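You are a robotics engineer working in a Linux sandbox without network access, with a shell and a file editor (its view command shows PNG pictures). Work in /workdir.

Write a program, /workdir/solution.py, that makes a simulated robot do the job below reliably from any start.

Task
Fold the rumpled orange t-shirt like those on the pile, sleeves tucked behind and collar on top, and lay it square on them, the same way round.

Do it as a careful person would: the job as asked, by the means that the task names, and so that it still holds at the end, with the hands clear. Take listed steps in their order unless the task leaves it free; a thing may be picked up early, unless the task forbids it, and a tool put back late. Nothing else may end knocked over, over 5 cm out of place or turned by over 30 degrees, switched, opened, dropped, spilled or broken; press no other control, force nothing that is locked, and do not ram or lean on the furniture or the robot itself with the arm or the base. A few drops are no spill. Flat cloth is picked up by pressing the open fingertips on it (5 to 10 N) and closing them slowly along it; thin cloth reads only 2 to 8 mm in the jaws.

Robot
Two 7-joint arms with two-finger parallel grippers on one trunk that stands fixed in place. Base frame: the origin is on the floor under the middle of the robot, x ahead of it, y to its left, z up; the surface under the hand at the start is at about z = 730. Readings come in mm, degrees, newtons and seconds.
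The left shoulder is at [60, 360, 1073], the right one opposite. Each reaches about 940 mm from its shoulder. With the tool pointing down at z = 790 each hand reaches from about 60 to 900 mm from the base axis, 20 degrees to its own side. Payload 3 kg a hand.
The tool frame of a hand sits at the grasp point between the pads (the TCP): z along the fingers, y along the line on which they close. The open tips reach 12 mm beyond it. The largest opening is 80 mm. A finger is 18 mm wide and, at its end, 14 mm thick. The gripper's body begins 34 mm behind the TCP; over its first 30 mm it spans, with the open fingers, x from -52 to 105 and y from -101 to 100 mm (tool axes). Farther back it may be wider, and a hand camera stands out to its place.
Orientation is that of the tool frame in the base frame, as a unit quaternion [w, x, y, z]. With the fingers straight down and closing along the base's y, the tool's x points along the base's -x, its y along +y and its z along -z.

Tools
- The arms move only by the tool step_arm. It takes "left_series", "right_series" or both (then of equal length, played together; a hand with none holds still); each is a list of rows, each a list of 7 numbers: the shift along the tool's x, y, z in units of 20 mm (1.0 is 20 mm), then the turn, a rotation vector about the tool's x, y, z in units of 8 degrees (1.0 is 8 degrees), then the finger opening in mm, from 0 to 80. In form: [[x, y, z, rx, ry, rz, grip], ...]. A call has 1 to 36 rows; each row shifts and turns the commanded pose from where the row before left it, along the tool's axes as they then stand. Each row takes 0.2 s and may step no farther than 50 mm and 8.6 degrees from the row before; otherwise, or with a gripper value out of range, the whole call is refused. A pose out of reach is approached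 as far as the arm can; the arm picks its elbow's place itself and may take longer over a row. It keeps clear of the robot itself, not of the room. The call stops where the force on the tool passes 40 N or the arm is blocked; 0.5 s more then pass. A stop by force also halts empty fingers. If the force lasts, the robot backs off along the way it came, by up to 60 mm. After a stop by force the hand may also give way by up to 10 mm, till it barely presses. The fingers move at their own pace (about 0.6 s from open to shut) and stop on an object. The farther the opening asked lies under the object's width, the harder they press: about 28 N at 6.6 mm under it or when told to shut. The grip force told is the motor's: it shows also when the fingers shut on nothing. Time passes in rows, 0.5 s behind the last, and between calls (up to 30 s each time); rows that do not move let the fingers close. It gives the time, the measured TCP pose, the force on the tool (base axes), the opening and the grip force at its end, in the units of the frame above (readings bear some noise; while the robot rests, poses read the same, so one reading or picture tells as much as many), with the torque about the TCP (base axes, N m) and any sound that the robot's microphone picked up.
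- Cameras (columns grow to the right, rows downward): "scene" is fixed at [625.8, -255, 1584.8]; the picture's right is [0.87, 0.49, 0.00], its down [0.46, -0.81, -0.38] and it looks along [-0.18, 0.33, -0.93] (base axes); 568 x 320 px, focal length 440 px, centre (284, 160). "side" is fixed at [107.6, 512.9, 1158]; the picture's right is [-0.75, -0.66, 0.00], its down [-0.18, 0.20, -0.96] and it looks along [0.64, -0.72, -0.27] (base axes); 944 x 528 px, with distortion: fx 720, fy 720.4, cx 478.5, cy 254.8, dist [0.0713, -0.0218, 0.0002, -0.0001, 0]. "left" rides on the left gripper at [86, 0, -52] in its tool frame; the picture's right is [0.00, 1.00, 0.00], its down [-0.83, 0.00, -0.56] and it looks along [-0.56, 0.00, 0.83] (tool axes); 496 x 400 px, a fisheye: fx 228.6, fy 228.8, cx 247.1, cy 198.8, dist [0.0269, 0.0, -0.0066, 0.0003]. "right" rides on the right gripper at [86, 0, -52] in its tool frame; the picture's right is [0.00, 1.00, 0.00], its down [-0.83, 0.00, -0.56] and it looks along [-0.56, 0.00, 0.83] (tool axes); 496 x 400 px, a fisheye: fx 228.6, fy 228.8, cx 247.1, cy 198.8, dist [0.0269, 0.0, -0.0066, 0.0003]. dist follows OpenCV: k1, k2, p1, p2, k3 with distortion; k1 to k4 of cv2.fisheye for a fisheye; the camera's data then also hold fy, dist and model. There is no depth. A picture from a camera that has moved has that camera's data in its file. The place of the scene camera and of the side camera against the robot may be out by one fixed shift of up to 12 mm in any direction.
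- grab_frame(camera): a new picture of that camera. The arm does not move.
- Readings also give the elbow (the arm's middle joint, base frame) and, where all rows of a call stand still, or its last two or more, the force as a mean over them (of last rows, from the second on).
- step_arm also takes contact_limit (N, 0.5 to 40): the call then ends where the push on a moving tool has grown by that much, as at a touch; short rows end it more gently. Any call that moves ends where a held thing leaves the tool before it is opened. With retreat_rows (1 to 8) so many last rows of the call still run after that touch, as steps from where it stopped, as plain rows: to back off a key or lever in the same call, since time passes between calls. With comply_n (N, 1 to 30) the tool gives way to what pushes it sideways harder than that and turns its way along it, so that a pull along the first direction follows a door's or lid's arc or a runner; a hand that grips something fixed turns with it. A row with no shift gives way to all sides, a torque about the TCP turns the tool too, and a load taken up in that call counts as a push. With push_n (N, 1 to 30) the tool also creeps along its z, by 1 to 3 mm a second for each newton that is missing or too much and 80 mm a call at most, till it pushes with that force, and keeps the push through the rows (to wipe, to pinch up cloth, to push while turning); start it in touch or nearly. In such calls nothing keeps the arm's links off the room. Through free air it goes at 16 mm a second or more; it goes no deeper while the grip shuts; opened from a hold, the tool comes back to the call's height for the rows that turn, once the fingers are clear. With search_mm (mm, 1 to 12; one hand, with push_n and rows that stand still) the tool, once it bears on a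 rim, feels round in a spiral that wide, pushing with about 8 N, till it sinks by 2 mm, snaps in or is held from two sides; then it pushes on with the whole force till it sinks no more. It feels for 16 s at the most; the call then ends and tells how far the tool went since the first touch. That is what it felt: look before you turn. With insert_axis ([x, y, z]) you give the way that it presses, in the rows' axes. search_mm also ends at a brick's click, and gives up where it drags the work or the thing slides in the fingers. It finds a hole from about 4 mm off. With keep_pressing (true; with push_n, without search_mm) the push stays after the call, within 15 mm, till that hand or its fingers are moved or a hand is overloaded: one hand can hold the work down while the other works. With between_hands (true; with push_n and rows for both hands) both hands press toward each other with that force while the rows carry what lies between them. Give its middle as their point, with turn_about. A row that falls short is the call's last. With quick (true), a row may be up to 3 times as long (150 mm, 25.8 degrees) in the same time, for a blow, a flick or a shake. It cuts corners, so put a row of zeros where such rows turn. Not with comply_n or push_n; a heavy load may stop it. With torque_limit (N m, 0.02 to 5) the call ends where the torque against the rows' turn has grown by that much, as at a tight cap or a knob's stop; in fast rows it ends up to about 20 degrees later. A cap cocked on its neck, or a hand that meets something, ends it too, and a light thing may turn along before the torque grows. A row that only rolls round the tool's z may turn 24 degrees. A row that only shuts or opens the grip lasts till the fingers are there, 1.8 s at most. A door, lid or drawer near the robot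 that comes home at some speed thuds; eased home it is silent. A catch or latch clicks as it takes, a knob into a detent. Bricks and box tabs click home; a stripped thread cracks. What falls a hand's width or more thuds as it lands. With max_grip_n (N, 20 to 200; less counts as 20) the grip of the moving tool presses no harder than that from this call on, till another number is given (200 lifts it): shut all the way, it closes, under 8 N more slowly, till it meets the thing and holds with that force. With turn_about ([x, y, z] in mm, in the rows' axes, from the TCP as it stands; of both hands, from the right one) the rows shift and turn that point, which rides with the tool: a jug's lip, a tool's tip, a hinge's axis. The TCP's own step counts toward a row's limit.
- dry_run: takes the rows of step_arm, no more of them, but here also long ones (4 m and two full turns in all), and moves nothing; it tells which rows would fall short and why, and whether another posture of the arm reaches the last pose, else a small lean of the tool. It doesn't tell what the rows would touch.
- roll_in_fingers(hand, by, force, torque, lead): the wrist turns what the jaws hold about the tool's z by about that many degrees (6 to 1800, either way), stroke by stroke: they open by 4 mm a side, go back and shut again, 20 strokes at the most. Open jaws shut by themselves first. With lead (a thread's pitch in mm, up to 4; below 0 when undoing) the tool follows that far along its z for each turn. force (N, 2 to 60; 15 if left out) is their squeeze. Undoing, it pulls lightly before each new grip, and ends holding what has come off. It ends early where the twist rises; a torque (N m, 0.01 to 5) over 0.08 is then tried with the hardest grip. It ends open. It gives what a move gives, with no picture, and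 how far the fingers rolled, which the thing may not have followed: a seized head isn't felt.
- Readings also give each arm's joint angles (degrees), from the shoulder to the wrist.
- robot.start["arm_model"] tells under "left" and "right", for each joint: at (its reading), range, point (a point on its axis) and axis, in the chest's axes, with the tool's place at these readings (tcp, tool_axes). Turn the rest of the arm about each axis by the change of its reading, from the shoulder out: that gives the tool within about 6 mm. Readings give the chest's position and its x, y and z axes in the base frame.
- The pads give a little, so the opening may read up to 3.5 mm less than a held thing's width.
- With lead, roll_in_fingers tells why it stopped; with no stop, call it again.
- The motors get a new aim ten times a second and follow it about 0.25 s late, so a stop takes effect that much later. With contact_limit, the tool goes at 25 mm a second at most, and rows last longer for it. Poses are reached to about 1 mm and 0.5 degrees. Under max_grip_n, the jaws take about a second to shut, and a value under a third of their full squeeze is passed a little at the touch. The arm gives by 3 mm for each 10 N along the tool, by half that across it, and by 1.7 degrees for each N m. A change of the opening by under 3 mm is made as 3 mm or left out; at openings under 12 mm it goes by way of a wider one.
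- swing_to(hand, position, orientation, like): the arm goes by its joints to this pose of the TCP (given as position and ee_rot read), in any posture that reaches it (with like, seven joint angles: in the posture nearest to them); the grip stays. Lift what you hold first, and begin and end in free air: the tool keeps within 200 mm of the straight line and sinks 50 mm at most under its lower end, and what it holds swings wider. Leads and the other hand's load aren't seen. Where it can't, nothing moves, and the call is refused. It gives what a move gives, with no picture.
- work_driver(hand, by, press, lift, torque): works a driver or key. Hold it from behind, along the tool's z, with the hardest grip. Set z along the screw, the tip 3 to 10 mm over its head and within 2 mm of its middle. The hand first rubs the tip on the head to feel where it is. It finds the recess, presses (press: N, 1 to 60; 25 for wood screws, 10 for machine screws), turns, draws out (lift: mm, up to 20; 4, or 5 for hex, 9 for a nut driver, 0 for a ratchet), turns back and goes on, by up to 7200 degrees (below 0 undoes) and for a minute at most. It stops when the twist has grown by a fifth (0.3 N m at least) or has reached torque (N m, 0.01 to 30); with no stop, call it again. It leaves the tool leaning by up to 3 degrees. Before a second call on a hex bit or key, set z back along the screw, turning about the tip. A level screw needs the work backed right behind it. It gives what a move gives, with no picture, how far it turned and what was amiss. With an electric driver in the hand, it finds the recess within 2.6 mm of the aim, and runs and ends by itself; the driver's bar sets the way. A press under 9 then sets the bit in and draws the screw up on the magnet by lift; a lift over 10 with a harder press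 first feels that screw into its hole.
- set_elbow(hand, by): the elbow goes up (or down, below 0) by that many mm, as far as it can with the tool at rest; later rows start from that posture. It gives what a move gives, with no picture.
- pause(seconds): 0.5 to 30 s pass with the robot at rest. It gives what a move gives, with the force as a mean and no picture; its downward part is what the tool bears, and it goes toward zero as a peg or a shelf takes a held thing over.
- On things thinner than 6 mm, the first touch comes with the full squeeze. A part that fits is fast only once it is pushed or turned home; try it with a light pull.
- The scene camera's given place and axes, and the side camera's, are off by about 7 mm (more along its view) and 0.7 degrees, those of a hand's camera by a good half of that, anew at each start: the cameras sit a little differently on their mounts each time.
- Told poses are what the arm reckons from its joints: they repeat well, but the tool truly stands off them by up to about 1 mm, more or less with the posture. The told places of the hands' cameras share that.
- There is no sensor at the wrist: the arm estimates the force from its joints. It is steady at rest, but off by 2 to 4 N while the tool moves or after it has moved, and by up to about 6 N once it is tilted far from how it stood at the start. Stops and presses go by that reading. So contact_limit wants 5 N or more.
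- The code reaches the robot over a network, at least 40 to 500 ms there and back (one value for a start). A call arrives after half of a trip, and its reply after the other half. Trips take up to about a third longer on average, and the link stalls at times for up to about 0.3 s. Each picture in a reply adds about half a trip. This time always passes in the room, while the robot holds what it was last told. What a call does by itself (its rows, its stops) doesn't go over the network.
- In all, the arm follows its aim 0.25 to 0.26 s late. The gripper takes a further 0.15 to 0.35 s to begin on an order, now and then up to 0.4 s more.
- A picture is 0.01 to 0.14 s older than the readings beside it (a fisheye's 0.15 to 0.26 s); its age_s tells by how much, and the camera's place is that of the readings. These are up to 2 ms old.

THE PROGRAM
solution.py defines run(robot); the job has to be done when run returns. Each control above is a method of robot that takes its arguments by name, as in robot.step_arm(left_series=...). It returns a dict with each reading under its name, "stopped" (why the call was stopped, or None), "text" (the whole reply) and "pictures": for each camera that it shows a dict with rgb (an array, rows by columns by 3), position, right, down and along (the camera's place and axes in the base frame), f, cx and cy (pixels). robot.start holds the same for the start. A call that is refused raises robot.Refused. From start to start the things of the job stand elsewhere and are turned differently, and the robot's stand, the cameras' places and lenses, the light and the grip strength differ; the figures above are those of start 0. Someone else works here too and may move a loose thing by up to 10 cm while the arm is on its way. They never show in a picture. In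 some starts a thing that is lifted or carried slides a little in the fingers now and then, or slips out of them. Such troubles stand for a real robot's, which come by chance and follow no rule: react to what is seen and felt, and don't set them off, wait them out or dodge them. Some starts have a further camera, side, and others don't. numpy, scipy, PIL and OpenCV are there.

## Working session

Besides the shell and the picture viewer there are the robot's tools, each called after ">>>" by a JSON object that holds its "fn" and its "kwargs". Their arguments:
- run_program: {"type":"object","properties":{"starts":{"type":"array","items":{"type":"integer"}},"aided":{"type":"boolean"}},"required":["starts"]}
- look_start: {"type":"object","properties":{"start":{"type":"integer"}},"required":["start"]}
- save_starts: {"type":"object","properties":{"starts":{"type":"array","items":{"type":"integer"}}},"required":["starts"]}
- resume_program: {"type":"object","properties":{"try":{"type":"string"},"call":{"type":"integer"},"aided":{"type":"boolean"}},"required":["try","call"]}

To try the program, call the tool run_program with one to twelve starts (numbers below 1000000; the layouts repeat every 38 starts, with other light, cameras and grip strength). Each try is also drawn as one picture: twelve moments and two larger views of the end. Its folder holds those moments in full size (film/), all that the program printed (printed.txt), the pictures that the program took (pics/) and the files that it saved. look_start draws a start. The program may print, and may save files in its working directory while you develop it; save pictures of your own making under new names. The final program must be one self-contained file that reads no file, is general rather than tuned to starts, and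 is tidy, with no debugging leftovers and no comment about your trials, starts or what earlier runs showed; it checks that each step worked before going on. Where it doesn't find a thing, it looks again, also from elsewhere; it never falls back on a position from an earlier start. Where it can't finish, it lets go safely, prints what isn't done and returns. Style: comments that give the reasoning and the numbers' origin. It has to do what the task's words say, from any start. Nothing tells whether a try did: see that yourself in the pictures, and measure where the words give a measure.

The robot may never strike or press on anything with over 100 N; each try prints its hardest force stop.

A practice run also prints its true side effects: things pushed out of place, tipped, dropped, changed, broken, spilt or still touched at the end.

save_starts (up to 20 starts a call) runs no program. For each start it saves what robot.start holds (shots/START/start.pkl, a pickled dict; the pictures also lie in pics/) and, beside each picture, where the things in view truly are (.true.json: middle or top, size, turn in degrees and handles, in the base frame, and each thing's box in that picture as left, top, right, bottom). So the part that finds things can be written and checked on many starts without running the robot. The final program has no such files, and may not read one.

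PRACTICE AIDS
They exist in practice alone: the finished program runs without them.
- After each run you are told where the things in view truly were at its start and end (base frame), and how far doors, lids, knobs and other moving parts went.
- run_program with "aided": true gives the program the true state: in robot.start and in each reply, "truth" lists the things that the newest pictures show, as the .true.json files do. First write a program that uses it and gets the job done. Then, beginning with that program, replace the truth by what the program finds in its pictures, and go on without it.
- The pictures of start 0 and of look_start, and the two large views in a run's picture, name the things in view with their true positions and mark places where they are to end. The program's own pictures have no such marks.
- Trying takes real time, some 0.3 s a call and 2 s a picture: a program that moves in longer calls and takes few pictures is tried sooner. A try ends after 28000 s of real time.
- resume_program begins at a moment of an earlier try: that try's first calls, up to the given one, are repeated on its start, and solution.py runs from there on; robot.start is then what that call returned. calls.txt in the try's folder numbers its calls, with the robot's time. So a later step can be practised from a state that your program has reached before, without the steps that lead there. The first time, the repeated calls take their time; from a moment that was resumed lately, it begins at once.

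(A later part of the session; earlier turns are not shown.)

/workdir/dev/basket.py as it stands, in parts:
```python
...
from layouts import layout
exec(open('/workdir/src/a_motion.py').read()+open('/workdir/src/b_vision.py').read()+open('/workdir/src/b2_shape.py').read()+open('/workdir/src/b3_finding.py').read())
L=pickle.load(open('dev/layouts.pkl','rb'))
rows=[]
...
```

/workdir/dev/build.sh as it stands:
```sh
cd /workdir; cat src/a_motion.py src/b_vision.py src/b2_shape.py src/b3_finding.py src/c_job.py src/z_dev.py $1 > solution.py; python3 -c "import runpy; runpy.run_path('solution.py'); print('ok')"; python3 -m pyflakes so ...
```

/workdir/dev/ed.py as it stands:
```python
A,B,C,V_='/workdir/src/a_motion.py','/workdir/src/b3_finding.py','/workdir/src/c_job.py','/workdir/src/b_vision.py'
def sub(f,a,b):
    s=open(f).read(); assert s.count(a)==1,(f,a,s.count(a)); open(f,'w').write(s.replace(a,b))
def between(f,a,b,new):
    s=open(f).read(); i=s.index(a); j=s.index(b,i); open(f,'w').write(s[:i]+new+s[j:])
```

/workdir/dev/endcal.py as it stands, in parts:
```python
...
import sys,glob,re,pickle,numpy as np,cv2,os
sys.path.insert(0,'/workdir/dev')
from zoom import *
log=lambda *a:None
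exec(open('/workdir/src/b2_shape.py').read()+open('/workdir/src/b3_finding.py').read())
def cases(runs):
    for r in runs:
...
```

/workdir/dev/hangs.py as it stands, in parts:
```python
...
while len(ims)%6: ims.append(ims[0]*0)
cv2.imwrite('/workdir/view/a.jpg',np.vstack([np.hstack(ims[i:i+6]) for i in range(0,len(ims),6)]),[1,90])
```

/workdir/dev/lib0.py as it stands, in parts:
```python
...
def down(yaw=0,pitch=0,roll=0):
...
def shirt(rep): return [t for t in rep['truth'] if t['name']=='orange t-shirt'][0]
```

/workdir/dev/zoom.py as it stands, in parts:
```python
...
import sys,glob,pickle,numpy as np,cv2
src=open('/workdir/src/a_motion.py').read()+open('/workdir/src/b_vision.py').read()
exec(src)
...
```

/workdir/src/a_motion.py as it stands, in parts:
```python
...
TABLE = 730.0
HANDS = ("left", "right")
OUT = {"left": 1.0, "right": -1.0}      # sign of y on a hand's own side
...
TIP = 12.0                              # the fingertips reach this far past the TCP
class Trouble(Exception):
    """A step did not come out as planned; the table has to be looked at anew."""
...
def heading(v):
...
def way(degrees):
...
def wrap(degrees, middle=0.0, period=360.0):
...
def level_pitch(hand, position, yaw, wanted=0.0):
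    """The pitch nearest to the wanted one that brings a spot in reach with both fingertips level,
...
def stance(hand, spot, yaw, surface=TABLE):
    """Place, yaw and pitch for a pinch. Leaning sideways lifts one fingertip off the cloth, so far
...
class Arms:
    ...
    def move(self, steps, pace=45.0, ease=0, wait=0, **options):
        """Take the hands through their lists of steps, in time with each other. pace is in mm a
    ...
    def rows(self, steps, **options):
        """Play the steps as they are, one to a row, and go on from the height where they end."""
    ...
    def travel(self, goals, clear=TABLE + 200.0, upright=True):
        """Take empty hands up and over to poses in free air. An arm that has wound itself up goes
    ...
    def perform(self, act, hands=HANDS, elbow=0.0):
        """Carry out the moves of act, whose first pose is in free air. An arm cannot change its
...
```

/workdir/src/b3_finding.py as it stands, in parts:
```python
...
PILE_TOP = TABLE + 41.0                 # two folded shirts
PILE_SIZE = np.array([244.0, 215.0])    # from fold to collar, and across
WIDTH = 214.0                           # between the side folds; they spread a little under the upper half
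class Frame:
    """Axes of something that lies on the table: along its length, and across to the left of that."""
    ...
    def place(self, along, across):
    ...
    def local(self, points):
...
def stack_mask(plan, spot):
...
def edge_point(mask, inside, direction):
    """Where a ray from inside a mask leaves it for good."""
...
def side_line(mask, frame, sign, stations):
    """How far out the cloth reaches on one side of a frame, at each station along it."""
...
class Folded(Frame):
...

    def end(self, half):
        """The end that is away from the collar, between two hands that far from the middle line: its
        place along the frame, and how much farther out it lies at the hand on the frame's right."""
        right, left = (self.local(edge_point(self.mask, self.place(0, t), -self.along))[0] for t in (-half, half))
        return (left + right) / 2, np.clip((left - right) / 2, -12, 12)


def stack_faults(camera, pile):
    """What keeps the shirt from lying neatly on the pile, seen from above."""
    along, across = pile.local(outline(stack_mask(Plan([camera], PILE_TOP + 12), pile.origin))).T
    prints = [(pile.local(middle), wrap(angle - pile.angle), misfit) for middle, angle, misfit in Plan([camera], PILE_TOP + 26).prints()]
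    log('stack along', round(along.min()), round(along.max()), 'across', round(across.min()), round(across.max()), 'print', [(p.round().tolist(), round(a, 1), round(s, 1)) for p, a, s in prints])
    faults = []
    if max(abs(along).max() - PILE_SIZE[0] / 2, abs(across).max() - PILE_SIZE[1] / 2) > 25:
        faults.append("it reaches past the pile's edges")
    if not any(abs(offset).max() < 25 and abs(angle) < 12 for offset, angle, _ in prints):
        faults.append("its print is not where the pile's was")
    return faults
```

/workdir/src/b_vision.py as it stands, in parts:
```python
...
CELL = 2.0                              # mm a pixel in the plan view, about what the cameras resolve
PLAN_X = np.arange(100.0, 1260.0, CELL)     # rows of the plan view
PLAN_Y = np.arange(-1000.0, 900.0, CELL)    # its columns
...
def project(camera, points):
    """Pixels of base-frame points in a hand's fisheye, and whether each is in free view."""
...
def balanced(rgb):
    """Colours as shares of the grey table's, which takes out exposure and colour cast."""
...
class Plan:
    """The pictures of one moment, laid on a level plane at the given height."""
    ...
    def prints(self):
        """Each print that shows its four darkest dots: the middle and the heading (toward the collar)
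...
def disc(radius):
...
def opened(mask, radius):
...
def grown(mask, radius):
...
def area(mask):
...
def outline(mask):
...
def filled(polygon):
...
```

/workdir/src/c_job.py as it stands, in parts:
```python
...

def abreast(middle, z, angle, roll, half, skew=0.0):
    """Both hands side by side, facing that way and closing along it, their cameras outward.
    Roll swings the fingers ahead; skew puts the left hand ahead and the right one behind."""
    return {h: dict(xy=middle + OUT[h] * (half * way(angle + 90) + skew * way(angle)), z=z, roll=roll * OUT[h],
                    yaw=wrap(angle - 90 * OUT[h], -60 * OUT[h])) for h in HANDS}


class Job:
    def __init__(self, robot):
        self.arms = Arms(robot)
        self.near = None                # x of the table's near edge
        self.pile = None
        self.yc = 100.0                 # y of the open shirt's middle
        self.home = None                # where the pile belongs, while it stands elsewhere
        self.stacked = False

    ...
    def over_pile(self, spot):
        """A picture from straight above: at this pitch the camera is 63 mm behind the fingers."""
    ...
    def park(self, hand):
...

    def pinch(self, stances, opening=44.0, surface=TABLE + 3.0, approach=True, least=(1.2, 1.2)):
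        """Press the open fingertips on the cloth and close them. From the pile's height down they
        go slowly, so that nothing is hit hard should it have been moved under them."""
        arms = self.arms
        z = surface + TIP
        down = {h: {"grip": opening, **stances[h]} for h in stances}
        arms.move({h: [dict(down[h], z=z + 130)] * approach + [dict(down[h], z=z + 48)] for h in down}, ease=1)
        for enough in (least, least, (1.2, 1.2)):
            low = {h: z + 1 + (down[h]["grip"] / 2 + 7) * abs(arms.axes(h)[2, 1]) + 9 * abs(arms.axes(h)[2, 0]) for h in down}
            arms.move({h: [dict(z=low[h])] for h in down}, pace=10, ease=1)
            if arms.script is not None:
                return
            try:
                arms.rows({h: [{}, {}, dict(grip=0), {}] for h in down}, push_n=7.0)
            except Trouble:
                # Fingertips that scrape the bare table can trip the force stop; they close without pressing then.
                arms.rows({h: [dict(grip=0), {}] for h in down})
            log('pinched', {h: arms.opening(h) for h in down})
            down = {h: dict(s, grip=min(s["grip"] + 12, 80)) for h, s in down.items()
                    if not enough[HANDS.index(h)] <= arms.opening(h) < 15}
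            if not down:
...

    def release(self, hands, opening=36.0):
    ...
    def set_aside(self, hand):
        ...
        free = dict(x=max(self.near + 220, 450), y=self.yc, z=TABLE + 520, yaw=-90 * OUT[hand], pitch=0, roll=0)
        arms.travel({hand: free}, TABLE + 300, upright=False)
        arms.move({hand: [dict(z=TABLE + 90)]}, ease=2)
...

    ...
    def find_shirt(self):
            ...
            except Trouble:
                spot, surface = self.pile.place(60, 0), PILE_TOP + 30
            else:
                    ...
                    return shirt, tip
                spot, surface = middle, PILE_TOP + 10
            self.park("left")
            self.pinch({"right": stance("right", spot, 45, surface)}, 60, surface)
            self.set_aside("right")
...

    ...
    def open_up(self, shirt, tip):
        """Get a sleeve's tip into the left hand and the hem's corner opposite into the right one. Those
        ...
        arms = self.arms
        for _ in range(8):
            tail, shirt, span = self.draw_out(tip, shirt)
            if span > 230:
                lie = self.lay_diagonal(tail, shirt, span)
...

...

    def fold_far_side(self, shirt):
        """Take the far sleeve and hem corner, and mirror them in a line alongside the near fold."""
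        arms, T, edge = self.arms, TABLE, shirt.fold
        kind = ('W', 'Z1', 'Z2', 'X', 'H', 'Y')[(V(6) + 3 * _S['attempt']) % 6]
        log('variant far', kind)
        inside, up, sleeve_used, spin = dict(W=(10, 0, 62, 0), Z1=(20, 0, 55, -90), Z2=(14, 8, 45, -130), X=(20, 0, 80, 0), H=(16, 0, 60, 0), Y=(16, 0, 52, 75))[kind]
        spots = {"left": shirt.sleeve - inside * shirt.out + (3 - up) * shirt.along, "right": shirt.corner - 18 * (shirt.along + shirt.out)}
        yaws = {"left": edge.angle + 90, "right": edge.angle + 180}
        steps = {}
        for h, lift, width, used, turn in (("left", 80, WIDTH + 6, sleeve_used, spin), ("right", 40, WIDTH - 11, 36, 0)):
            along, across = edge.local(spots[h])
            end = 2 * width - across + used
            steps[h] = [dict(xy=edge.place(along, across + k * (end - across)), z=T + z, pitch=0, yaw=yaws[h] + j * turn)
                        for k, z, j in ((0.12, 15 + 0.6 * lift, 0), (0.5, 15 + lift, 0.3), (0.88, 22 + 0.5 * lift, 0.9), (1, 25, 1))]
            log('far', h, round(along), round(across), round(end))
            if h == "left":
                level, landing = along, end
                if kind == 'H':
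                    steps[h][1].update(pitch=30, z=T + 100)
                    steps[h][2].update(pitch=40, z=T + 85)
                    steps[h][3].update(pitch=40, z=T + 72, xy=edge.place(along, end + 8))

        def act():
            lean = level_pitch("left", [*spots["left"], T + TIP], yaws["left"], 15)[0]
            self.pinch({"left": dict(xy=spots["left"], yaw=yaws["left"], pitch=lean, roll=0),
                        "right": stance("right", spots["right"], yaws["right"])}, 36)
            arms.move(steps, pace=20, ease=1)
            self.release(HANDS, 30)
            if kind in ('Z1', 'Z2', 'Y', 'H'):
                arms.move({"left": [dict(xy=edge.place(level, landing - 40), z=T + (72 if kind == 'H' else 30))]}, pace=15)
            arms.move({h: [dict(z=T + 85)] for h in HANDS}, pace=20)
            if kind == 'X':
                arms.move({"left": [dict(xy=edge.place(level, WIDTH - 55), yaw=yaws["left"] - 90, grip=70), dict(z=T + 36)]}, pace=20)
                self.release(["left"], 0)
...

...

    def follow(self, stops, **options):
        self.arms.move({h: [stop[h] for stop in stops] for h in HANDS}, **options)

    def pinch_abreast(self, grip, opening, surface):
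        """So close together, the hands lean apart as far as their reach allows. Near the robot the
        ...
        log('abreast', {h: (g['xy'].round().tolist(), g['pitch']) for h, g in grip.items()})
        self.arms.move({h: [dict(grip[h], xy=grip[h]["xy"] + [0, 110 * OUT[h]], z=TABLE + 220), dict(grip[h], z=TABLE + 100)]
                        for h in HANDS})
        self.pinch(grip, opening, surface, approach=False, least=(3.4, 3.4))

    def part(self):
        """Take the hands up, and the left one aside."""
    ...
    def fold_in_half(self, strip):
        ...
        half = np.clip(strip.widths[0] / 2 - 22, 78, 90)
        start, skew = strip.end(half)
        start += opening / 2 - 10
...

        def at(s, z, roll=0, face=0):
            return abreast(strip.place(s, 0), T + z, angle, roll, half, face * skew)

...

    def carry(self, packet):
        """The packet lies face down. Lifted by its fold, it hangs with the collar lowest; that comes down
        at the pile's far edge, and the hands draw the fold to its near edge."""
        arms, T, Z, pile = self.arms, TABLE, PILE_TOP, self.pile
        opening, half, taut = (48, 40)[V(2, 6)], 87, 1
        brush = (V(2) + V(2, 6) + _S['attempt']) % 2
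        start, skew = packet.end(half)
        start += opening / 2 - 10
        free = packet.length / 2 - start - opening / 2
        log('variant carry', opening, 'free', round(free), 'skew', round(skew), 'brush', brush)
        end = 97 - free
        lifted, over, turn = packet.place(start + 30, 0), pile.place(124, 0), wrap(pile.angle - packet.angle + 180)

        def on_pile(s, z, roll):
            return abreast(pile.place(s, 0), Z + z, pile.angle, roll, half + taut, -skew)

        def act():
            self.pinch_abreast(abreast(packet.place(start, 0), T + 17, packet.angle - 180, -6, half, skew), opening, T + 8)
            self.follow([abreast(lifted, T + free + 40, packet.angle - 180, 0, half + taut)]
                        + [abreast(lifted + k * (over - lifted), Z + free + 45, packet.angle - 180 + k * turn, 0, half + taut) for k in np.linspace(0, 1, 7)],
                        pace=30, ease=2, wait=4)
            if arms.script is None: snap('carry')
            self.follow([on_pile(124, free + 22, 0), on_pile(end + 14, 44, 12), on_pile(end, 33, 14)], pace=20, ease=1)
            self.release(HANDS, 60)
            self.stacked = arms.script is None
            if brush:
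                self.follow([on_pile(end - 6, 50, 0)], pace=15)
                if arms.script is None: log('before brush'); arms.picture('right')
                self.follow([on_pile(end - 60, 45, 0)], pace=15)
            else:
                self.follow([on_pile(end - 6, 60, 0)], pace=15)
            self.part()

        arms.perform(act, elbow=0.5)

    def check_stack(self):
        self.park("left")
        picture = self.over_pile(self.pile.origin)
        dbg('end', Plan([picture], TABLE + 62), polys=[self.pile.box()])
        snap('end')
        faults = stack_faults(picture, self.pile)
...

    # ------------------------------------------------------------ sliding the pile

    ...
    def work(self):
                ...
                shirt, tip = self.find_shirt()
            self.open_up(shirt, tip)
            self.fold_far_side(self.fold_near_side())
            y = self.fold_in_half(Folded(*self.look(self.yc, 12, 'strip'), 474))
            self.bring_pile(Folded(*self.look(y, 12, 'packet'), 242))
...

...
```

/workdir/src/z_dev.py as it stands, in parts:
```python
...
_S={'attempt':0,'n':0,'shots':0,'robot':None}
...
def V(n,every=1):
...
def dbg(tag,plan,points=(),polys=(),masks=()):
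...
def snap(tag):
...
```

```bash
cd /workdir; python3 - <<'E'
s=open('dev/zoom.py').read()
s=s.replace("+open('/workdir/src/b_vision.py').read()","+open('/workdir/src/b_vision.py').read()+open('/workdir/src/b2_shape.py').read()+open('/workdir/src/b3_finding.py').read()\nlog=lambda *a:None")
open('dev/zoom.py','w').write(s)
s=open('dev/endcal.py').read()
s=s.replace("log=lambda *a:None\nexec(open('/workdir/src/b2_shape.py').read()+open('/workdir/src/b3_finding.py').read())\n","")
open('dev/endcal.py','w').write(s)
E
python3 dev/endcal.py 023,024,025,026,027
```

```text
23_0    true al -121   97 ac -117  100 neck [99. -2.] top 49 | seen al -143  102 ac -119  116 
23_3    true al -109  104 ac -108  107 neck [116.  16.] top 41 | seen al -119  113 ac -116  109 print [ 23. -10.]   8.9 misfit  7.2 neck? [134.   7.]
23_11   true al -105   94 ac -103  110 neck [116.   4.] top 48 | seen al -116  121 ac -108  115 print [ 28. -22.]  -0.7 misfit  8.4 neck? [140. -23.]
23_13   true al -103  110 ac -102  112 neck [122.   7.] top 45 | seen al -113  130 ac -109  124 print [ 40. -14.]  -3.0 misfit  4.4 neck? [152. -19.]
23_14   true al -121  105 ac  -94  113 neck [118.  19.] top 40 | seen al -129  121 ac -116  112 print [31. -6.]   5.6 misfit  2.2 neck? [143.   5.]
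23_21   true al -115  118 ac -107  106 neck [118.  -5.] top 41 | seen al -129  122 ac -114  118 print [ 26. -21.]  -3.2 misfit  1.1 neck? [138. -27.]
23_22   true al -127  103 ac -108  110 neck [108.  -0.] top 41 | seen al -139  116 ac -109  119 print [ 15. -23.]  -1.4 misfit  2.4 neck? [127. -26.]
23_25   true al -106   99 ac -110  114 neck [103.  -4.] top 45 | seen al -118  108 ac -112  118 print [ 24. -26.]  -1.3 misfit  9.8 neck? [136. -29.]
23_28   true al -125  108 ac -119  100 neck [121.  -5.] top 36 | seen al -127  122 ac -123  103 print [ 27. -30.]  -2.0 misfit  4.0 neck? [139. -33.]
23_29   true al -121  107 ac -104  113 neck [120.  15.] top 36 | seen al -124  126 ac -110  118 print [28. -9.]   3.3 misfit  2.7 neck? [140.  -3.]
23_32   true al -129  134 ac  -98  114 neck [119.  27.] top 42 | seen al -131  124 ac -117  120 print [ 35. -11.]   7.3 misfit  4.3 neck? [146.   3.]
26_0    true al -139   96 ac -122  110 neck [104.   2.] top 40 | seen al -152  109 ac -127  113 print [  3. -28.]  -0.7 misfit  2.0 neck? [115. -30.]
26_5    true al -127   91 ac -108  122 neck [102.  10.] top 38 | seen al -131  109 ac -115  122 print [ 11. -17.]   3.3 misfit  4.7 neck? [123. -10.]
26_6    true al -133   95 ac -111  114 neck [117.  11.] top 34 | seen al -140  126 ac -128  118 print [ 12. -16.]   1.6 misfit  1.8 neck? [124. -13.]
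26_11   true al -113  110 ac -115  110 neck [117.   1.] top 41 | seen al -123  123 ac -121  114 print [ 25. -29.]  -1.2 misfit  2.8 neck? [137. -31.]
26_12   true al -190  128 ac -123  165 neck [ 64. 109.] top 36 | seen al -185  119 ac -128  139 print [-0. 26.]  38.3 misfit  2.4 neck? [87. 95.]
26_14   true al -127  110 ac -112  108 neck [124.   7.] top 37 | seen al -129  135 ac -115  115 print [ 32. -22.]   1.2 misfit  2.0 neck? [144. -19.]
26_25   true al -134  101 ac -110  124 neck [105.  15.] top 36 | seen al -141  117 ac -105  127 print [ 11. -16.]   7.7 misfit  4.6 neck? [122.  -1.]
26_30   true al -156   82 ac -115  133 neck [86. -1.] top 38 | seen al -162   97 ac -112  120 print [-17. -18.]  -6.4 misfit  3.9 neck? [ 94. -30.]
26_32   true al -119  106 ac -110  121 neck [118.  17.] top 35 | seen al -123  124 ac -111  122 print [ 25. -11.]   1.9 misfit  2.3 neck? [137.  -7.]
26_33   true al -124   96 ac -107  112 neck [108.  12.] top 38 | seen al -138  114 ac -108  118 print [  9. -14.]   0.2 misfit  2.1 neck? [121. -14.]
27_0    true al -131  101 ac -112  101 neck [112.  -6.] top 39 | seen al -144  117 ac -118  116 print [ 13. -21.]  -4.9 misfit  3.8 neck? [125. -31.]
27_5    true al -137  102 ac -107  111 neck [98. 52.] top 36 | seen al -138  112 ac -105  121 print [ 6. 10.]  12.1 misfit  6.1 neck? [116.  33.]
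27_6    true al -134  109 ac -129  100 neck [115. -16.] top 34 | seen al -143  128 ac -129  108 print [ 17. -27.]  -7.7 misfit  1.3 neck? [128. -42.]
27_11   true al -110  113 ac -114  108 neck [124.  17.] top 43 | seen al -121  133 ac -119  111 print [ 36. -23.]   5.4 misfit  5.0 neck? [147. -12.]
27_12   true al -132  105 ac -123  108 neck [116.  -5.] top 36 | seen al -144  124 ac -128  113 print [ 14. -27.]  -3.7 misfit  2.0 neck? [126. -34.]
27_14   true al -132  131 ac -117  104 neck [112.  45.] top 34 | seen al -134  131 ac -118  116 print [27. -1.]  18.0 misfit  3.3 neck? [134.  33.]
27_19   true al -120  125 ac -118   98 neck [124.  33.] top 37 | seen al -118  140 ac -123  109 print [42. -4.]  11.1 misfit  2.5 neck? [152.  17.]
27_22   true al -125  103 ac -107  105 neck [107.  15.] top 41 | seen al -136  114 ac -107  118 print [ 14. -10.]   0.2 misfit  2.8 neck? [126.  -9.]
27_25   true al -133  108 ac -121  120 neck [100.  16.] top 36 | seen al -139  113 ac -116  111 print [ 11. -19.]   8.5 misfit  2.8 neck? [122.  -3.]
27_30   true al -130   93 ac -110  128 neck [101.  10.] top 46 | seen al -140  104 ac -112  127 print [-6. -6.]  -8.6 misfit  5.4 neck? [105. -22.]
27_32   true al -111  115 ac -105  117 neck [122.  12.] top 38 | seen al -117  127 ac -125  124 print [ 33. -19.]   1.3 misfit  4.2 neck? [145. -17.]
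27_33   true al -127  102 ac -117  108 neck [111.   1.] top 41 | seen al -141  122 ac -116  119 print [  8. -14.]  -3.1 misfit  1.6 neck? [119. -20.]
```

```bash
cd /workdir; cat > dev/endcal2.py <<'E'
import sys
sys.path.insert(0,'/workdir/dev')
from endcal import *
X=[];Y=[];ims=[]
def ortho_pile(cam,pile,z,half=150,s=0.9):
    a=np.arange(half,-half,-1/s); g=pile.origin+a[:,None,None]*pile.along+a[None,:,None]*pile.across
    g=np.concatenate([g,np.full(g.shape[:2]+(1,),z)],-1).astype(np.float32)
    u,v,_=project(cam,g); return cv2.remap(balanced(cam['rgb']),u.astype(np.float32),v.astype(np.float32),cv2.INTER_CUBIC)
for name,k,cam,pile,c,neck,top in cases(sys.argv[1].split(',')):
    if k: continue
    plan=Plan([cam],PILE_TOP+26)
    pr=[(pile.local(m),wrap(a-pile.angle),f) for m,a,f in plan.prints()][:1]
    if pr and abs(pr[0][1])<25: X.append([*pr[0][0],pr[0][1],1]); Y.append(neck)
    im=np.clip(ortho_pile(cam,pile,PILE_TOP+16)*230,0,255).astype(np.uint8)[:,:,::-1].copy()
    cv2.rectangle(im,(int((150-107.5)*.9),int((150-122)*.9)),(int((150+107.5)*.9),int((150+122)*.9)),(255,0,0),1)
    cv2.putText(im,f'{name} t{top:.0f}',(4,14),0,0.5,(0,130,0),2); ims.append(im)
X=np.array(X);Y=np.array(Y)
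for j in (0,1):
    w=np.linalg.lstsq(X[:,2:],Y[:,j]-X[:,j],rcond=None)[0]; print(j,w.round(2),np.std(Y[:,j]-X[:,j]-X[:,2:]@w).round(1))
    w=np.linalg.lstsq(X,Y[:,j],rcond=None)[0]; print(j,w.round(2),np.std(Y[:,j]-X@w).round(1))
while len(ims)%7: ims.append(ims[0]*0)
cv2.imwrite('/workdir/view/a.jpg',np.vstack([np.hstack(ims[i:i+7]) for i in range(0,len(ims),7)]),[1,90])
E
python3 dev/endcal2.py 023,026,027
```

```text
0 [-0.64 93.9 ] 5.9
0 [ 6.5000e-01  1.0000e-02 -3.6000e-01  1.0039e+02] 4.1
1 [ 1.22 24.7 ] 4.0
1 [-0.    0.82  1.37 21.57] 3.8
```

View /workdir/view/a.jpg

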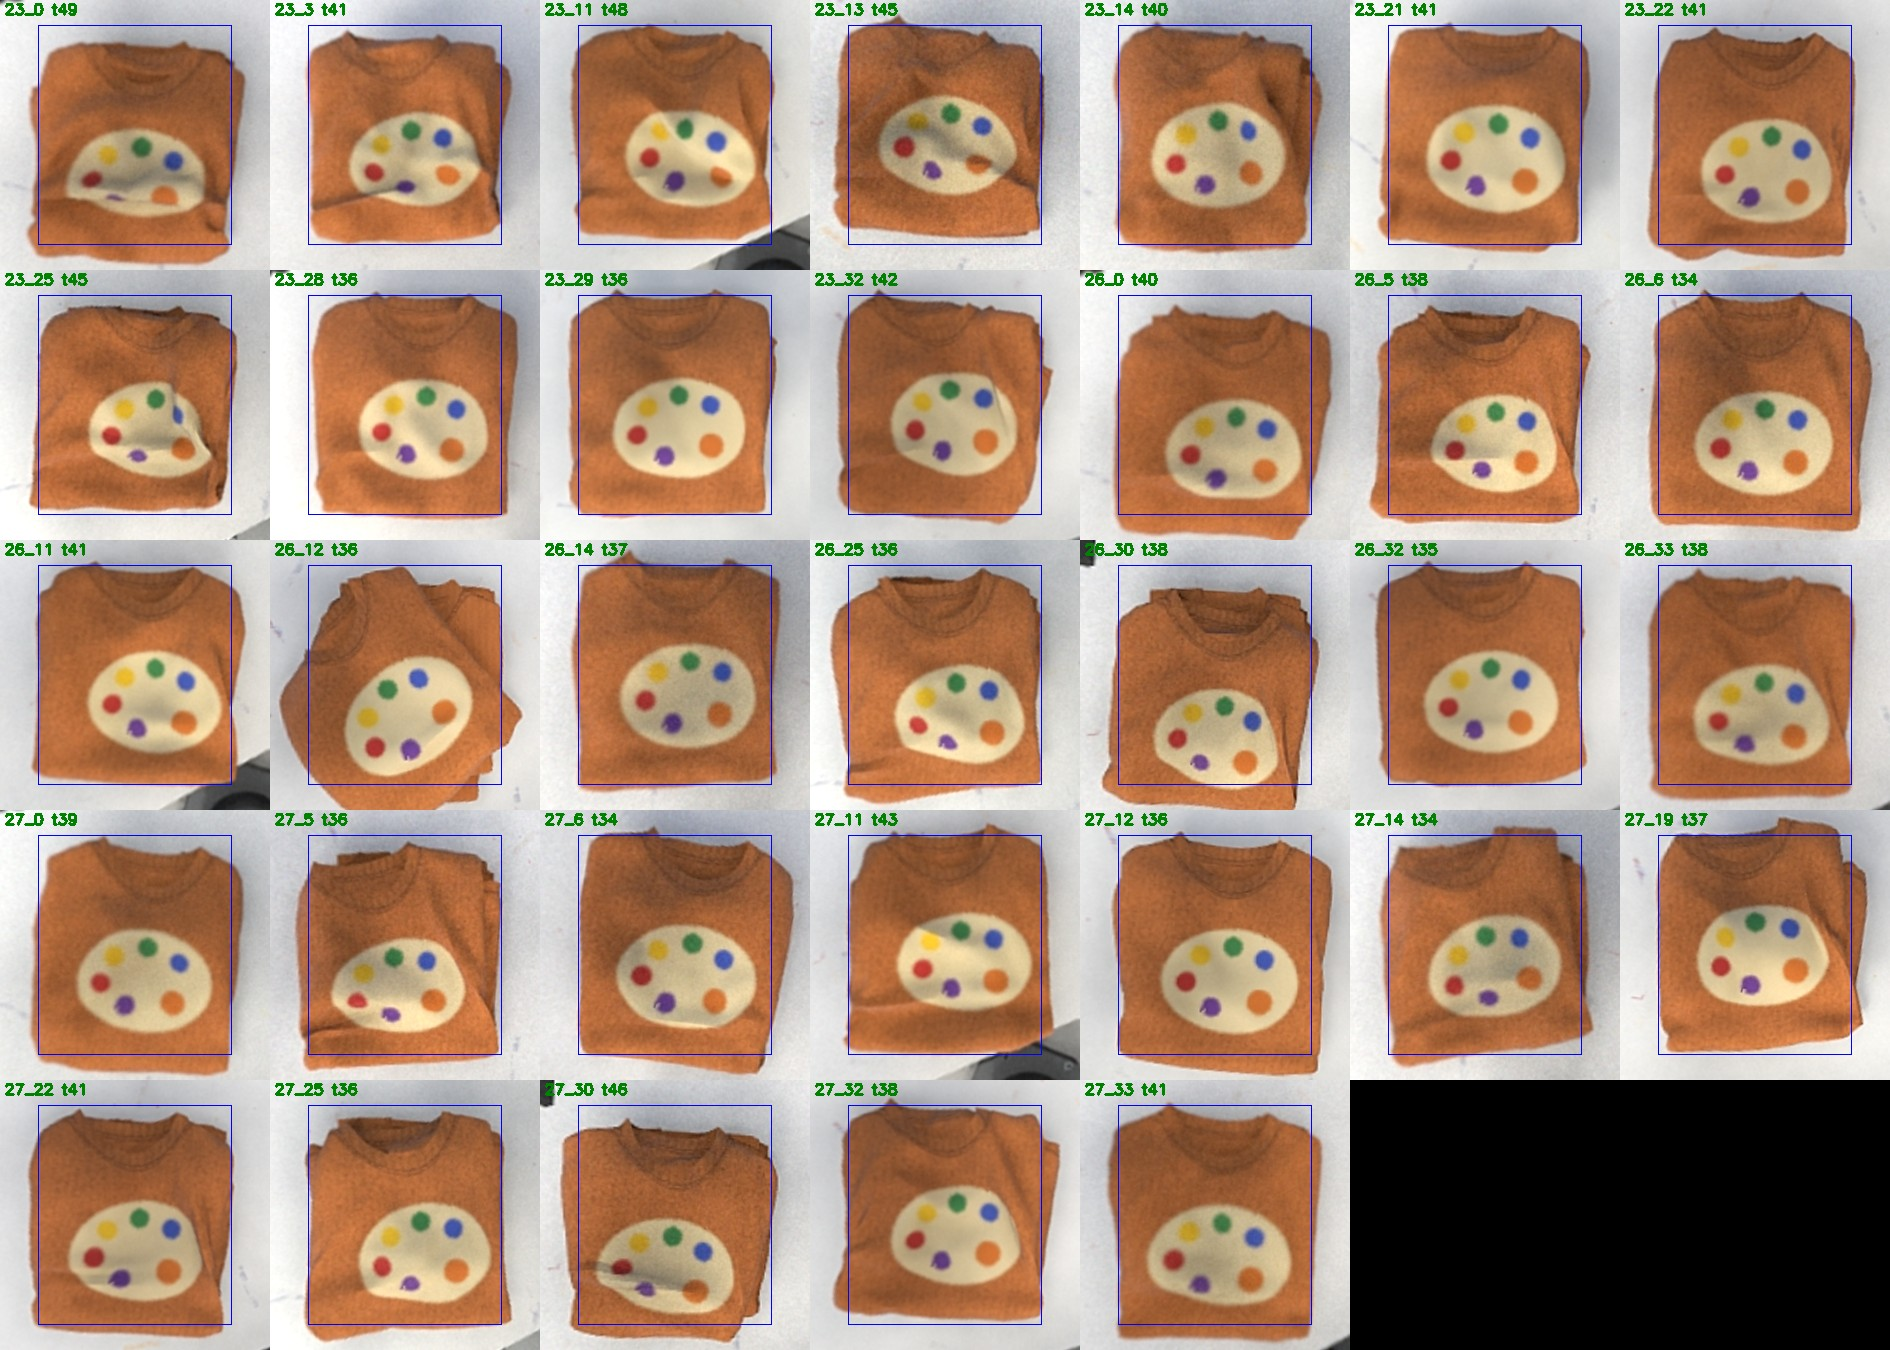

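```bash
cd /workdir; cat > dev/endcal3.py <<'E'
import sys
sys.path.insert(0,'/workdir/dev')
from endcal import *
ims=[];rows=[]
clean='23_21 23_28 23_29 26_6 26_14 26_32 27_0 27_6 27_12 27_33'.split(); slight='26_0 23_22 26_11 26_33 23_14 27_25'.split()
for name,k,cam,pile,c,neck,top in cases(sys.argv[1].split(',')):
    if k and name[:2] in('23','26','27'): continue
    plan=Plan([cam],PILE_TOP+26)
    box=filled(pile.box(PILE_SIZE))
    hole=opened(box&~plan.orange&(plan.yellow>0.17),3)
    cs=cv2.findContours(cv2.morphologyEx(hole.astype(np.uint8),cv2.MORPH_CLOSE,disc(8)),cv2.RETR_EXTERNAL,cv2.CHAIN_APPROX_NONE)[0]
    c0=max(cs,key=cv2.contourArea); pm=cv2.drawContours(np.zeros(box.shape,np.uint8),[cv2.convexHull(c0)],-1,1,-1)>0
    e=cv2.fitEllipse(c0); em=cv2.ellipse(np.zeros(box.shape,np.uint8),e,1,-1)>0
    # red channel: nearly the same on cloth and cream
    stack=stack_mask(Plan([cam],PILE_TOP+26),pile.origin)
    L=np.log(plan.colour[...,0])
    inner=~grown(~stack,14)&filled(Frame(pile.place(-40,0),pile.angle).box([190,260]))
    out=[]
    for zone in (inner&~grown(pm,7),plan.cream&~grown(~plan.cream,5)&pm):
        w=zone.astype(np.float32); blur=lambda s:cv2.GaussianBlur(L*w,(0,0),s)/np.maximum(cv2.GaussianBlur(w,(0,0),s),1e-3)
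        out.append((blur(1.5)-blur(5))*zone)
    R=out[0]+out[1]; zone=R!=0
    pr=plan.prints()[:1]
    rows.append((name,'C' if name in clean else 's' if name in slight else 'x',area(pm),area(pm^em),min(e[1])*2,max(e[1])*2,pr[0][2] if pr else 99,100*np.sqrt(np.mean(R[zone]**2)),100*np.percentile(abs(R[zone]),99),top))
    p=np.round((pile.origin-[PLAN_X[0],PLAN_Y[0]])/CELL).astype(int)
    im=np.clip(128+R*1000,0,255).astype(np.uint8)[p[0]-80:p[0]+80,p[1]-80:p[1]+80][::-1,::-1]; im=cv2.cvtColor(cv2.resize(im,(240,240)),cv2.COLOR_GRAY2BGR)
    cv2.putText(im,name,(4,14),0,0.5,(0,255,0),1); ims.append(im)
for r in sorted(rows,key=lambda r:r[7]): print('%-6s %s area %5.0f xor %4.0f axes %3.0f %3.0f misfit %4.1f rms %.2f p99 %4.1f top %.0f'%r)
while len(ims)%7: ims.append(ims[0]*0)
cv2.imwrite('/workdir/view/a.jpg',np.vstack([np.hstack(ims[i:i+7]) for i in range(0,len(ims),7)]),[1,90])
E
python3 dev/endcal3.py 023,026,027
```

```text
26_32  C area 13020 xor  324 axes 110 145 misfit  2.3 rms 1.46 p99  4.1 top 35
27_0   C area 13236 xor  332 axes 111 146 misfit  3.8 rms 1.67 p99  4.7 top 39
27_12  C area 13620 xor  308 axes 112 148 misfit  2.0 rms 1.80 p99  5.6 top 36
27_33  C area 13748 xor 1112 axes 104 158 misfit  1.6 rms 1.93 p99  8.0 top 41
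27_25  s area 12660 xor  672 axes 108 144 misfit  2.8 rms 2.02 p99  6.5 top 36
23_32  x area 12448 xor  892 axes 108 136 misfit  4.3 rms 2.03 p99  5.4 top 42
26_0   s area 13036 xor  728 axes 108 148 misfit  2.0 rms 2.06 p99  5.6 top 40
26_33  s area 12968 xor 1320 axes 103 146 misfit  2.1 rms 2.10 p99  5.7 top 38
23_22  s area 12992 xor  960 axes 111 138 misfit  2.4 rms 2.10 p99  6.8 top 41
27_22  x area 12612 xor  736 axes 108 143 misfit  2.8 rms 2.18 p99  6.4 top 41
23_29  C area 12828 xor  348 axes 108 145 misfit  2.7 rms 2.19 p99  6.2 top 36
27_30  x area 12228 xor  748 axes 100 150 misfit  5.4 rms 2.35 p99  9.6 top 46
26_12  x area 13568 xor  340 axes 110 151 misfit  2.4 rms 2.38 p99  7.5 top 36
26_14  C area 13512 xor  332 axes 112 147 misfit  2.0 rms 2.45 p99  6.7 top 37
27_6   C area 13764 xor  324 axes 111 151 misfit  1.3 rms 2.48 p99  7.4 top 34
23_21  C area 14288 xor  284 axes 116 151 misfit  1.1 rms 2.53 p99  6.6 top 41
26_6   C area 13588 xor  292 axes 112 149 misfit  1.8 rms 2.57 p99  8.6 top 34
23_28  C area 12424 xor  336 axes 108 140 misfit  4.0 rms 2.58 p99  7.0 top 36
26_25  x area 12224 xor  736 axes 106 141 misfit  4.6 rms 2.62 p99  8.1 top 36
26_11  s area 12704 xor  308 axes 109 142 misfit  2.8 rms 2.70 p99  8.0 top 41
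27_32  x area 12160 xor  912 axes 106 137 misfit  4.2 rms 2.70 p99  8.3 top 38
27_14  x area 12912 xor  544 axes 108 146 misfit  3.3 rms 2.74 p99  8.3 top 34
23_25  x area 10528 xor  912 axes 100 130 misfit  9.8 rms 2.88 p99  9.0 top 45
26_5   x area 11488 xor  648 axes 104 135 misfit  4.7 rms 2.92 p99  7.7 top 38
26_30  x area 11524 xor 1024 axes 104 133 misfit  3.9 rms 3.07 p99 12.3 top 38
27_11  x area 12668 xor  308 axes 106 146 misfit  5.0 rms 3.11 p99  9.4 top 43
23_0   x area 11392 xor  920 axes  92 152 misfit 99.0 rms 3.35 p99  8.6 top 49
27_19  x area 12636 xor  596 axes 106 144 misfit  2.5 rms 3.41 p99 11.1 top 37
23_11  x area 11956 xor  264 axes 104 141 misfit  8.4 rms 3.49 p99 10.3 top 48
23_3   x area 11500 xor  532 axes  99 141 misfit  7.2 rms 3.76 p99 12.7 top 41
23_14  s area 13356 xor  272 axes 113 145 misfit  2.2 rms 3.87 p99 15.6 top 40
27_5   x area 11796 xor  616 axes 101 143 misfit  6.1 rms 3.89 p99 11.6 top 36
23_13  x area 12356 xor  424 axes 104 145 misfit  4.4 rms 4.09 p99 14.4 top 45
```

```bash
cd /workdir; cp src/c_job.py dev/c_job_027.py; PYTHONPATH=dev python3 - <<'E'
from ed import *
between(B,'    def end(self, half):','def stack_faults','''
def far_end(mask, frame, half):
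    """The end that is away from the collar, between two hands that far from the middle line: its
    place along the frame, and how much farther out it lies at the hand on the frame's right."""
    right, left = (frame.local(edge_point(mask, frame.place(0, t), -frame.along))[0] for t in (-half, half))
    return (left + right) / 2, np.clip((left - right) / 2, -12, 12)


''')
s=open(B).read(); i=s.index('def stack_faults')
s=s[:i]+'''class Stack:
    """The shirt on the pile, seen from above. Each fault is given as a share of what is allowed."""

    def __init__(self, camera, pile):
        self.mask = stack_mask(Plan([camera], PILE_TOP + 15), pile.origin)
        prints = Plan([camera], PILE_TOP + 26).prints()
        if not prints:
            raise Trouble("the shirt's print does not show on top")
        middle, angle, misfit = prints[0]
        angle = wrap(angle - pile.angle)
        # The collar is too faint to be found, but keeps its place against the print within 5 mm.
        self.neck = pile.local(middle) + [94.0 - 0.6 * angle, 25.0 + 1.2 * angle]
        overhang = abs(pile.local(outline(self.mask))).max(0) - PILE_SIZE / 2
        # On smooth cloth the dots keep their pattern within 4 mm; a pleat shifts them by 6 to 10.
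        self.faults = {"it reaches past the pile's edges": overhang.max() / 25,
                       "its collar is out of place": abs(self.neck - [112, 0]).max() / 22,
                       "it lies askew": abs(angle) / 12,
                       "it is not smooth": misfit / 6}
        self.worst = max(self.faults, key=self.faults.get)
        log('stack over', overhang.round(), 'neck', self.neck.round(), 'angle', round(angle, 1), 'misfit', round(misfit, 1), 'worst', round(self.faults[self.worst], 2))
'''
open(B,'w').write(s)

between(C,'def abreast(','class Job','''def abreast(middle, z, angle, roll, half, skew=0.0, rise=0.0):
    """Both hands side by side, facing that way and closing along it, their cameras outward. Roll swings
    the fingers ahead; skew puts the left hand ahead and the right one behind, rise above and below."""
    return {h: dict(xy=middle + OUT[h] * (half * way(angle + 90) + skew * way(angle)), z=z + rise * OUT[h],
                    roll=roll * OUT[h], yaw=wrap(angle - 90 * OUT[h], -60 * OUT[h])) for h in HANDS}


''')
sub(C,'approach=True, least=(1.2, 1.2)):','approach=True, least=(1.2, 1.2), feel=2):')
sub(C,'''moved under them."""''','''moved under them. They then
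        feel for the cloth for some rows, sinking by about 3 mm in each."""''')
sub(C,'''{h: [{}, {}, dict(grip=0), {}] for h in down}, push_n''','''{h: [{}] * feel + [dict(grip=0), {}] for h in down}, push_n''')
sub(C,'''        arms.travel({hand: free}, TABLE + 300, upright=False)''','''        arms.travel({hand: free}, TABLE + 420, upright=False)''')
sub(C,'''                spot, surface = self.pile.place(60, 0), PILE_TOP + 30''','''                spot = self.pile.place(60, 0)''')
sub(C,'''                spot, surface = middle, PILE_TOP + 10''','''                spot = middle''')
sub(C,'''            self.pinch({"right": stance("right", spot, 45, surface)}, 60, surface)''','''            self.pinch({"right": stance("right", spot, 45, PILE_TOP)}, 60, PILE_TOP + 10, feel=18)''')
between(C,'    def fold_far_side','    def follow','''    def fold_far_side(self, shirt):
        """Take the far sleeve and hem corner, and mirror them in a line alongside the near fold."""
        arms, T, edge = self.arms, TABLE, shirt.fold
        high = V(2)
        log('variant far', 'WH'[high])
        spots = {"left": shirt.sleeve - 10 * shirt.out + 3 * shirt.along, "right": shirt.corner - 18 * (shirt.along + shirt.out)}
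        yaws = {"left": edge.angle + 90, "right": edge.angle + 180}
        steps = {}
        for h, lift, width, used in (("left", 80, WIDTH + 6, 62), ("right", 40, WIDTH - 11, 36)):
            along, across = edge.local(spots[h])
            end = 2 * width - across + used
            steps[h] = [dict(xy=edge.place(along, across + k * (end - across)), z=T + z, pitch=0)
                        for k, z in ((0.12, 15 + 0.6 * lift), (0.5, 15 + lift), (0.88, 22 + 0.5 * lift), (1, 25))]
            log('far', h, round(along), round(across), round(end))
            if h == "left" and high:
                level, landing = along, end
                steps[h][1].update(pitch=30, z=T + 100)
                steps[h][2].update(pitch=40, z=T + 85)
                steps[h][3].update(pitch=40, z=T + 72, xy=edge.place(along, end + 8))

        def act():
            lean = level_pitch("left", [*spots["left"], T + TIP], yaws["left"], 15)[0]
            self.pinch({"left": dict(xy=spots["left"], yaw=yaws["left"], pitch=lean, roll=0),
                        "right": stance("right", spots["right"], yaws["right"])}, 36)
            arms.move(steps, pace=20, ease=1)
            self.release(HANDS, 30)
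            if high:
                arms.move({"left": [dict(xy=edge.place(level, landing - 40), z=T + 72)]}, pace=15)
            arms.move({h: [dict(z=T + 85)] for h in HANDS}, pace=20)

        arms.perform(act)

''')
sub(C,'def pinch_abreast(self, grip, opening, surface):','def pinch_abreast(self, grip, opening, surface, feel=2):')
sub(C,'z=TABLE + 220), dict(grip[h], z=TABLE + 100)]','z=surface + 215), dict(grip[h], z=surface + 95)]')
sub(C,'approach=False, least=(3.4, 3.4))','approach=False, least=(3.4, 3.4), feel=feel)')
sub(C,'start, skew = strip.end(half)','start, skew = far_end(strip.mask, strip, half)')
sub(C,'angle, roll, half, face * skew)','angle, roll, half, face * skew, (face == 0) * skew)')
between(C,'    def carry(self, packet):','    # ------------------------------------------------------------ sliding','''    def carry(self, packet):
        """The packet lies face down. Lifted by its fold, it hangs with the collar lowest, and is turned
        and brought over the pile's far edge."""
        T, pile, angle = TABLE, self.pile, packet.angle - 180
        inset = (11, 17)[V(2, 2)]
        half = packet.widths[0] / 2 - inset
        start, skew = far_end(packet.mask, packet, half)
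        free = packet.length / 2 - start - 38
        log('variant carry inset', inset, 'half', round(half), 'free', round(free), 'skew', round(skew))
        lifted, over, turn = packet.place(start + 44, 0), pile.place(124, 0), wrap(pile.angle - angle)

        def act():
            self.pinch_abreast(abreast(packet.place(start + 14, 0), T + 17, angle, -6, half, skew), 48, T + 8)
            self.follow([abreast(lifted, T + free + 40, angle, 0, half + 1, 0, skew)]
                        + [abreast(lifted + k * (over - lifted), PILE_TOP + free + 45, angle + k * turn, 0, half + 1, 0, skew)
                           for k in np.linspace(0, 1, 7)], pace=30, ease=2, wait=4)
            self.lay_down(free, half + 1, skew)

        self.arms.perform(act, elbow=0.5)

    def lay_down(self, free, half, skew):
        """The collar comes down at the pile's far edge, and the hands draw the fold to its near edge.
        Free is the length that hangs below the fingers, and skew how much more of it under the left hand."""
        end = 97 - free

        def at(s, z, roll, hanging=0):
            return abreast(self.pile.place(s, 0), PILE_TOP + z, self.pile.angle, roll, half, (hanging - 1) * skew, hanging * skew)

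        if self.arms.script is None: snap('carry')
        self.follow([at(124, free + 22, 0, 1), at(end + 14, 44, 12), at(end, 33, 14)], pace=20, ease=1)
        self.release(HANDS, 60)
        self.stacked = self.stacked or self.arms.script is None
        # The pinches leave ridges standing; the open fingers roll them out over the fold.
        self.follow([at(end - 10, 48, 0), at(end - 60, 39, 0)], pace=15)
        self.part()

    def lay_again(self, stack):
        """Lift the shirt by the corners of its fold, so that it hangs smooth, and lay it down anew."""
        pile, Z = self.pile, PILE_TOP
        right, left = (side_line(stack.mask, pile, sign, [-90, 70]) for sign in (-1, 1))
        fold, shoulders = (left + right) / 2 + [0, stack.neck[1] / 2]       # the pile's own edge halves what the outline shows
        own = Frame(pile.place(0, fold + 0.45 * (shoulders - fold)), pile.angle + heading([200, shoulders - fold]))
        half = (left - right)[0] / 2 - (12, 18)[(V(2, 4) + _S['again']) % 2]
        start, skew = far_end(stack.mask, own, half)
        free = stack.neck[0] + 12 - start - 40
        log('variant again half', round(half), 'mid', round(fold), round(shoulders), 'start', round(start), 'free', round(free), 'skew', round(skew))

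        def act():
            self.pinch_abreast(abreast(own.place(start + 16, 0), Z + 17, own.angle, 0, half, skew), 48, Z, 4)
            self.follow([abreast(pile.place(s, 0), Z + z, pile.angle, 0, half + 1, 0, -skew)
                         for s, z in ((start + 66, 150), (70, free + 20), (124, free + 45))], pace=25, ease=2, wait=4)
            self.lay_down(free, half + 1, -skew)

        self.arms.perform(act, elbow=0.5)

    def look_at_stack(self):
        self.park("left")
        picture = self.over_pile(self.pile.origin)
        dbg('end', Plan([picture], TABLE + 62), polys=[self.pile.box()])
        snap('end')
        return Stack(picture, self.pile)

    def check_stack(self):
        self.stacked = False
        stack = self.look_at_stack()
        for _S['again'] in range(2):
            self.lay_again(stack)
            stack = self.look_at_stack()
        self.stacked = False
        log('ATTEMPT END')
        raise Trouble("the shirt does not lie neatly on the pile: " + stack.worst)

''')
sub(C,'''        for _ in range(8):
            tail, shirt, span''','''        for _ in range(8):
            if _S['attempt'] and _ == 4: raise KeyError('enough')
            tail, shirt, span''')
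sub(C,'''            self.open_up(shirt, tip)
''','''            self.open_up(shirt, tip)
            if _S['attempt']: raise KeyError('opened')
''')
E
sh dev/build.sh; cat dev/fake4.py | head -70
```

```text
ok
"offline smoke test: an ideal robot, shown the pictures of an earlier try in their order"
import sys,pickle,runpy,numpy as np,os,glob,json,cv2
from scipy.spatial.transform import Rotation as R
d='/workdir/runs/'+(sys.argv[1] if len(sys.argv)>1 else '026_start0')+'/'; os.makedirs('/tmp/f',exist_ok=True); os.chdir('/tmp/f'); open('log.txt','w')
def cam(f):
    j=json.load(open(f[:-4]+'.json')); j=j.get('camera',j) if isinstance(j.get('camera'),dict) else j
    c={k:np.array(v) if isinstance(v,list) else v for k,v in j.items()}; c['rgb']=np.ascontiguousarray(cv2.imread(f)[:,:,::-1]); return c
files=[f for f in sorted(glob.glob(d+'pics/*.png')) if ('left' in f or 'right' in f) and '/000_' not in f]
class Robot:
    class Refused(Exception): pass
    def __init__(s): s.start=pickle.load(open(f'/workdir/shots/0/start.pkl','rb')); s.s=dict(s.start,stopped=None,text='',t=0); s.i=0
    def step_arm(s,**k):
        for h in('left','right'):
            if h+'_series' not in k: continue
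            w,x,y,z=s.s[h+'_ee_rot']; r=R.from_quat([x,y,z,w]); p=np.array(s.s[h+'_position']); assert len(k[h+'_series'])<=36
            for row in k[h+'_series']: p=p+r.apply(np.array(row[:3])*20); r=r*R.from_rotvec(np.array(row[3:6])*8,degrees=True)
            x,y,z,w=r.as_quat(); s.s.update({h+'_position':p,h+'_ee_rot':[w,x,y,z],h+'_grip_width':row[6] or 4})
        return dict(s.s)
    def swing_to(s,hand,position,orientation,like): s.s.update({hand+'_position':position,hand+'_ee_rot':orientation}); return dict(s.s)
    def dry_run(s,**k): assert all(len(v)<=36 for v in k.values()); return dict(text='')
    def grab_frame(s,camera):
        if camera not in('left','right'): return dict(pictures={camera:s.start['pictures'][camera]})
        f=files[min(s.i,len(files)-1)]; s.i+=1
        return dict(pictures={camera:cam(f)})
g=runpy.run_path('/workdir/solution.py'); G=g['run'].__globals__; G.update(g)
for a in sys.argv[2:]: exec(a,G)
g['run'](Robot())
print(*[l[:200] for l in open('log.txt') if not l.startswith('#')],sep='')
```

```bash
cd /workdir; python3 dev/fake4.py 026_start0 2>&1 | tail -32; grep -A30 'variant again' /tmp/f/log.txt | grep step | head -12 | cut -c1-220 | sed 's/F\[[^]]*\]//g; s/q\[[^]]*\]//g'
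```

```text
route 0 []
folded [470. 191.] 86.3 length 253 widths [208, 215, 213, 213, 215, 216, 215] widest 111
variant carry inset 11 half 93 free 206 skew -1
abreast {'left': ([557.0, 84.0], np.float64(20.0)), 'right': ([371.0, 93.0], np.float64(0.0))}
PERFORM carry 19 {(0.5, 0.5): inf}
abreast {'left': ([557.0, 84.0], np.float64(20.0)), 'right': ([371.0, 93.0], np.float64(0.0))}
pinched {'left': 4.0, 'right': 4.0}
stack over [21. 17.] neck [103.  -2.] angle -0.2 misfit 2.0 worst 0.84
variant again half 94 mid 4 -14 start -134 free 209 skew -4
abreast {'left': ([502.0, -203.0], np.float64(11.0)), 'right': ([497.0, -392.0], np.float64(17.0))}
PERFORM lay_again 28 {(0.5, 0.5): inf}
abreast {'left': ([502.0, -203.0], np.float64(11.0)), 'right': ([497.0, -392.0], np.float64(17.0))}
pinched {'left': 4.0, 'right': 4.0}
stack over [21. 17.] neck [104.  -1.] angle 0.0 misfit 1.7 worst 0.84
variant again half 88 mid 4 -14 start -138 free 214 skew -4
abreast {'left': ([497.0, -209.0], np.float64(12.0)), 'right': ([494.0, -386.0], np.float64(16.0))}
PERFORM lay_again 28 {(0.5, 0.5): inf}
abreast {'left': ([497.0, -209.0], np.float64(12.0)), 'right': ([494.0, -386.0], np.float64(16.0))}
pinched {'left': 4.0, 'right': 4.0}
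stack over [19. 71.] neck [107. -56.] angle 0.4 misfit 1.7 worst 2.85
ATTEMPT END
TROUBLE the shirt does not lie neatly on the pile: it reaches past the pile's edges ['run', 'work', 'check_stack']
near 337.0 pile [ 686. -374.] 2.0 yc 136 xn 367.0
pinched {'right': 4.0}
near 337.0 pile [ 686. -374.] 2.0 yc 136 xn 367.0
pinched {'right': 4.0}
near 337.0 pile [ 686. -374.] 2.0 yc 136 xn 367.0
pinched {'right': 4.0}
TROUBLE the shirt does not show ['run', 'work', 'find_shirt']
return -6 18 1.2
route 18 []

#120 [5s t=0] step 15  | l [502,-93,986]  w48.0  | r [497,-502,986]  w48.0  
#124 [5s t=0] step 4  | l [502,-203,866]  w48.0  | r [497,-392,866]  w48.0  
#125 [5s t=0] step 2  | l [502,-203,831]  w48.0  | r [497,-392,831]  w48.0  
#126 [5s t=0] step 6  | l [502,-203,786]  w48.0  | r [497,-392,787]  w48.0  
#127 [5s t=0] step 6 {'push_n': 7.0} | l [502,-203,786]  w4  | r [497,-392,787]  w4  
#128 [5s t=0] step 22  | l [739,-203,1029]  w4  | r [743,-394,1021]  w4  
#131 [5s t=0] step 18  | l [498,-209,804]  w4  | r [511,-400,804]  w4  
#132 [5s t=0] step 1  | l [498,-209,804]  w60.0  | r [511,-400,804]  w60.0  
#133 [5s t=0] step 6  | l [438,-211,810]  w60.0  | r [451,-402,810]  w60.0  
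#134 [5s t=0] step 6  | l [438,-61,950]  w60.0  | r [451,-402,950]  w60.0  
#135 [5s t=0] step 15  | l [430,560,1130]  w60.0  
#136 [5s t=0] step 5  | r [617,-322,1070]  w80.0  
```

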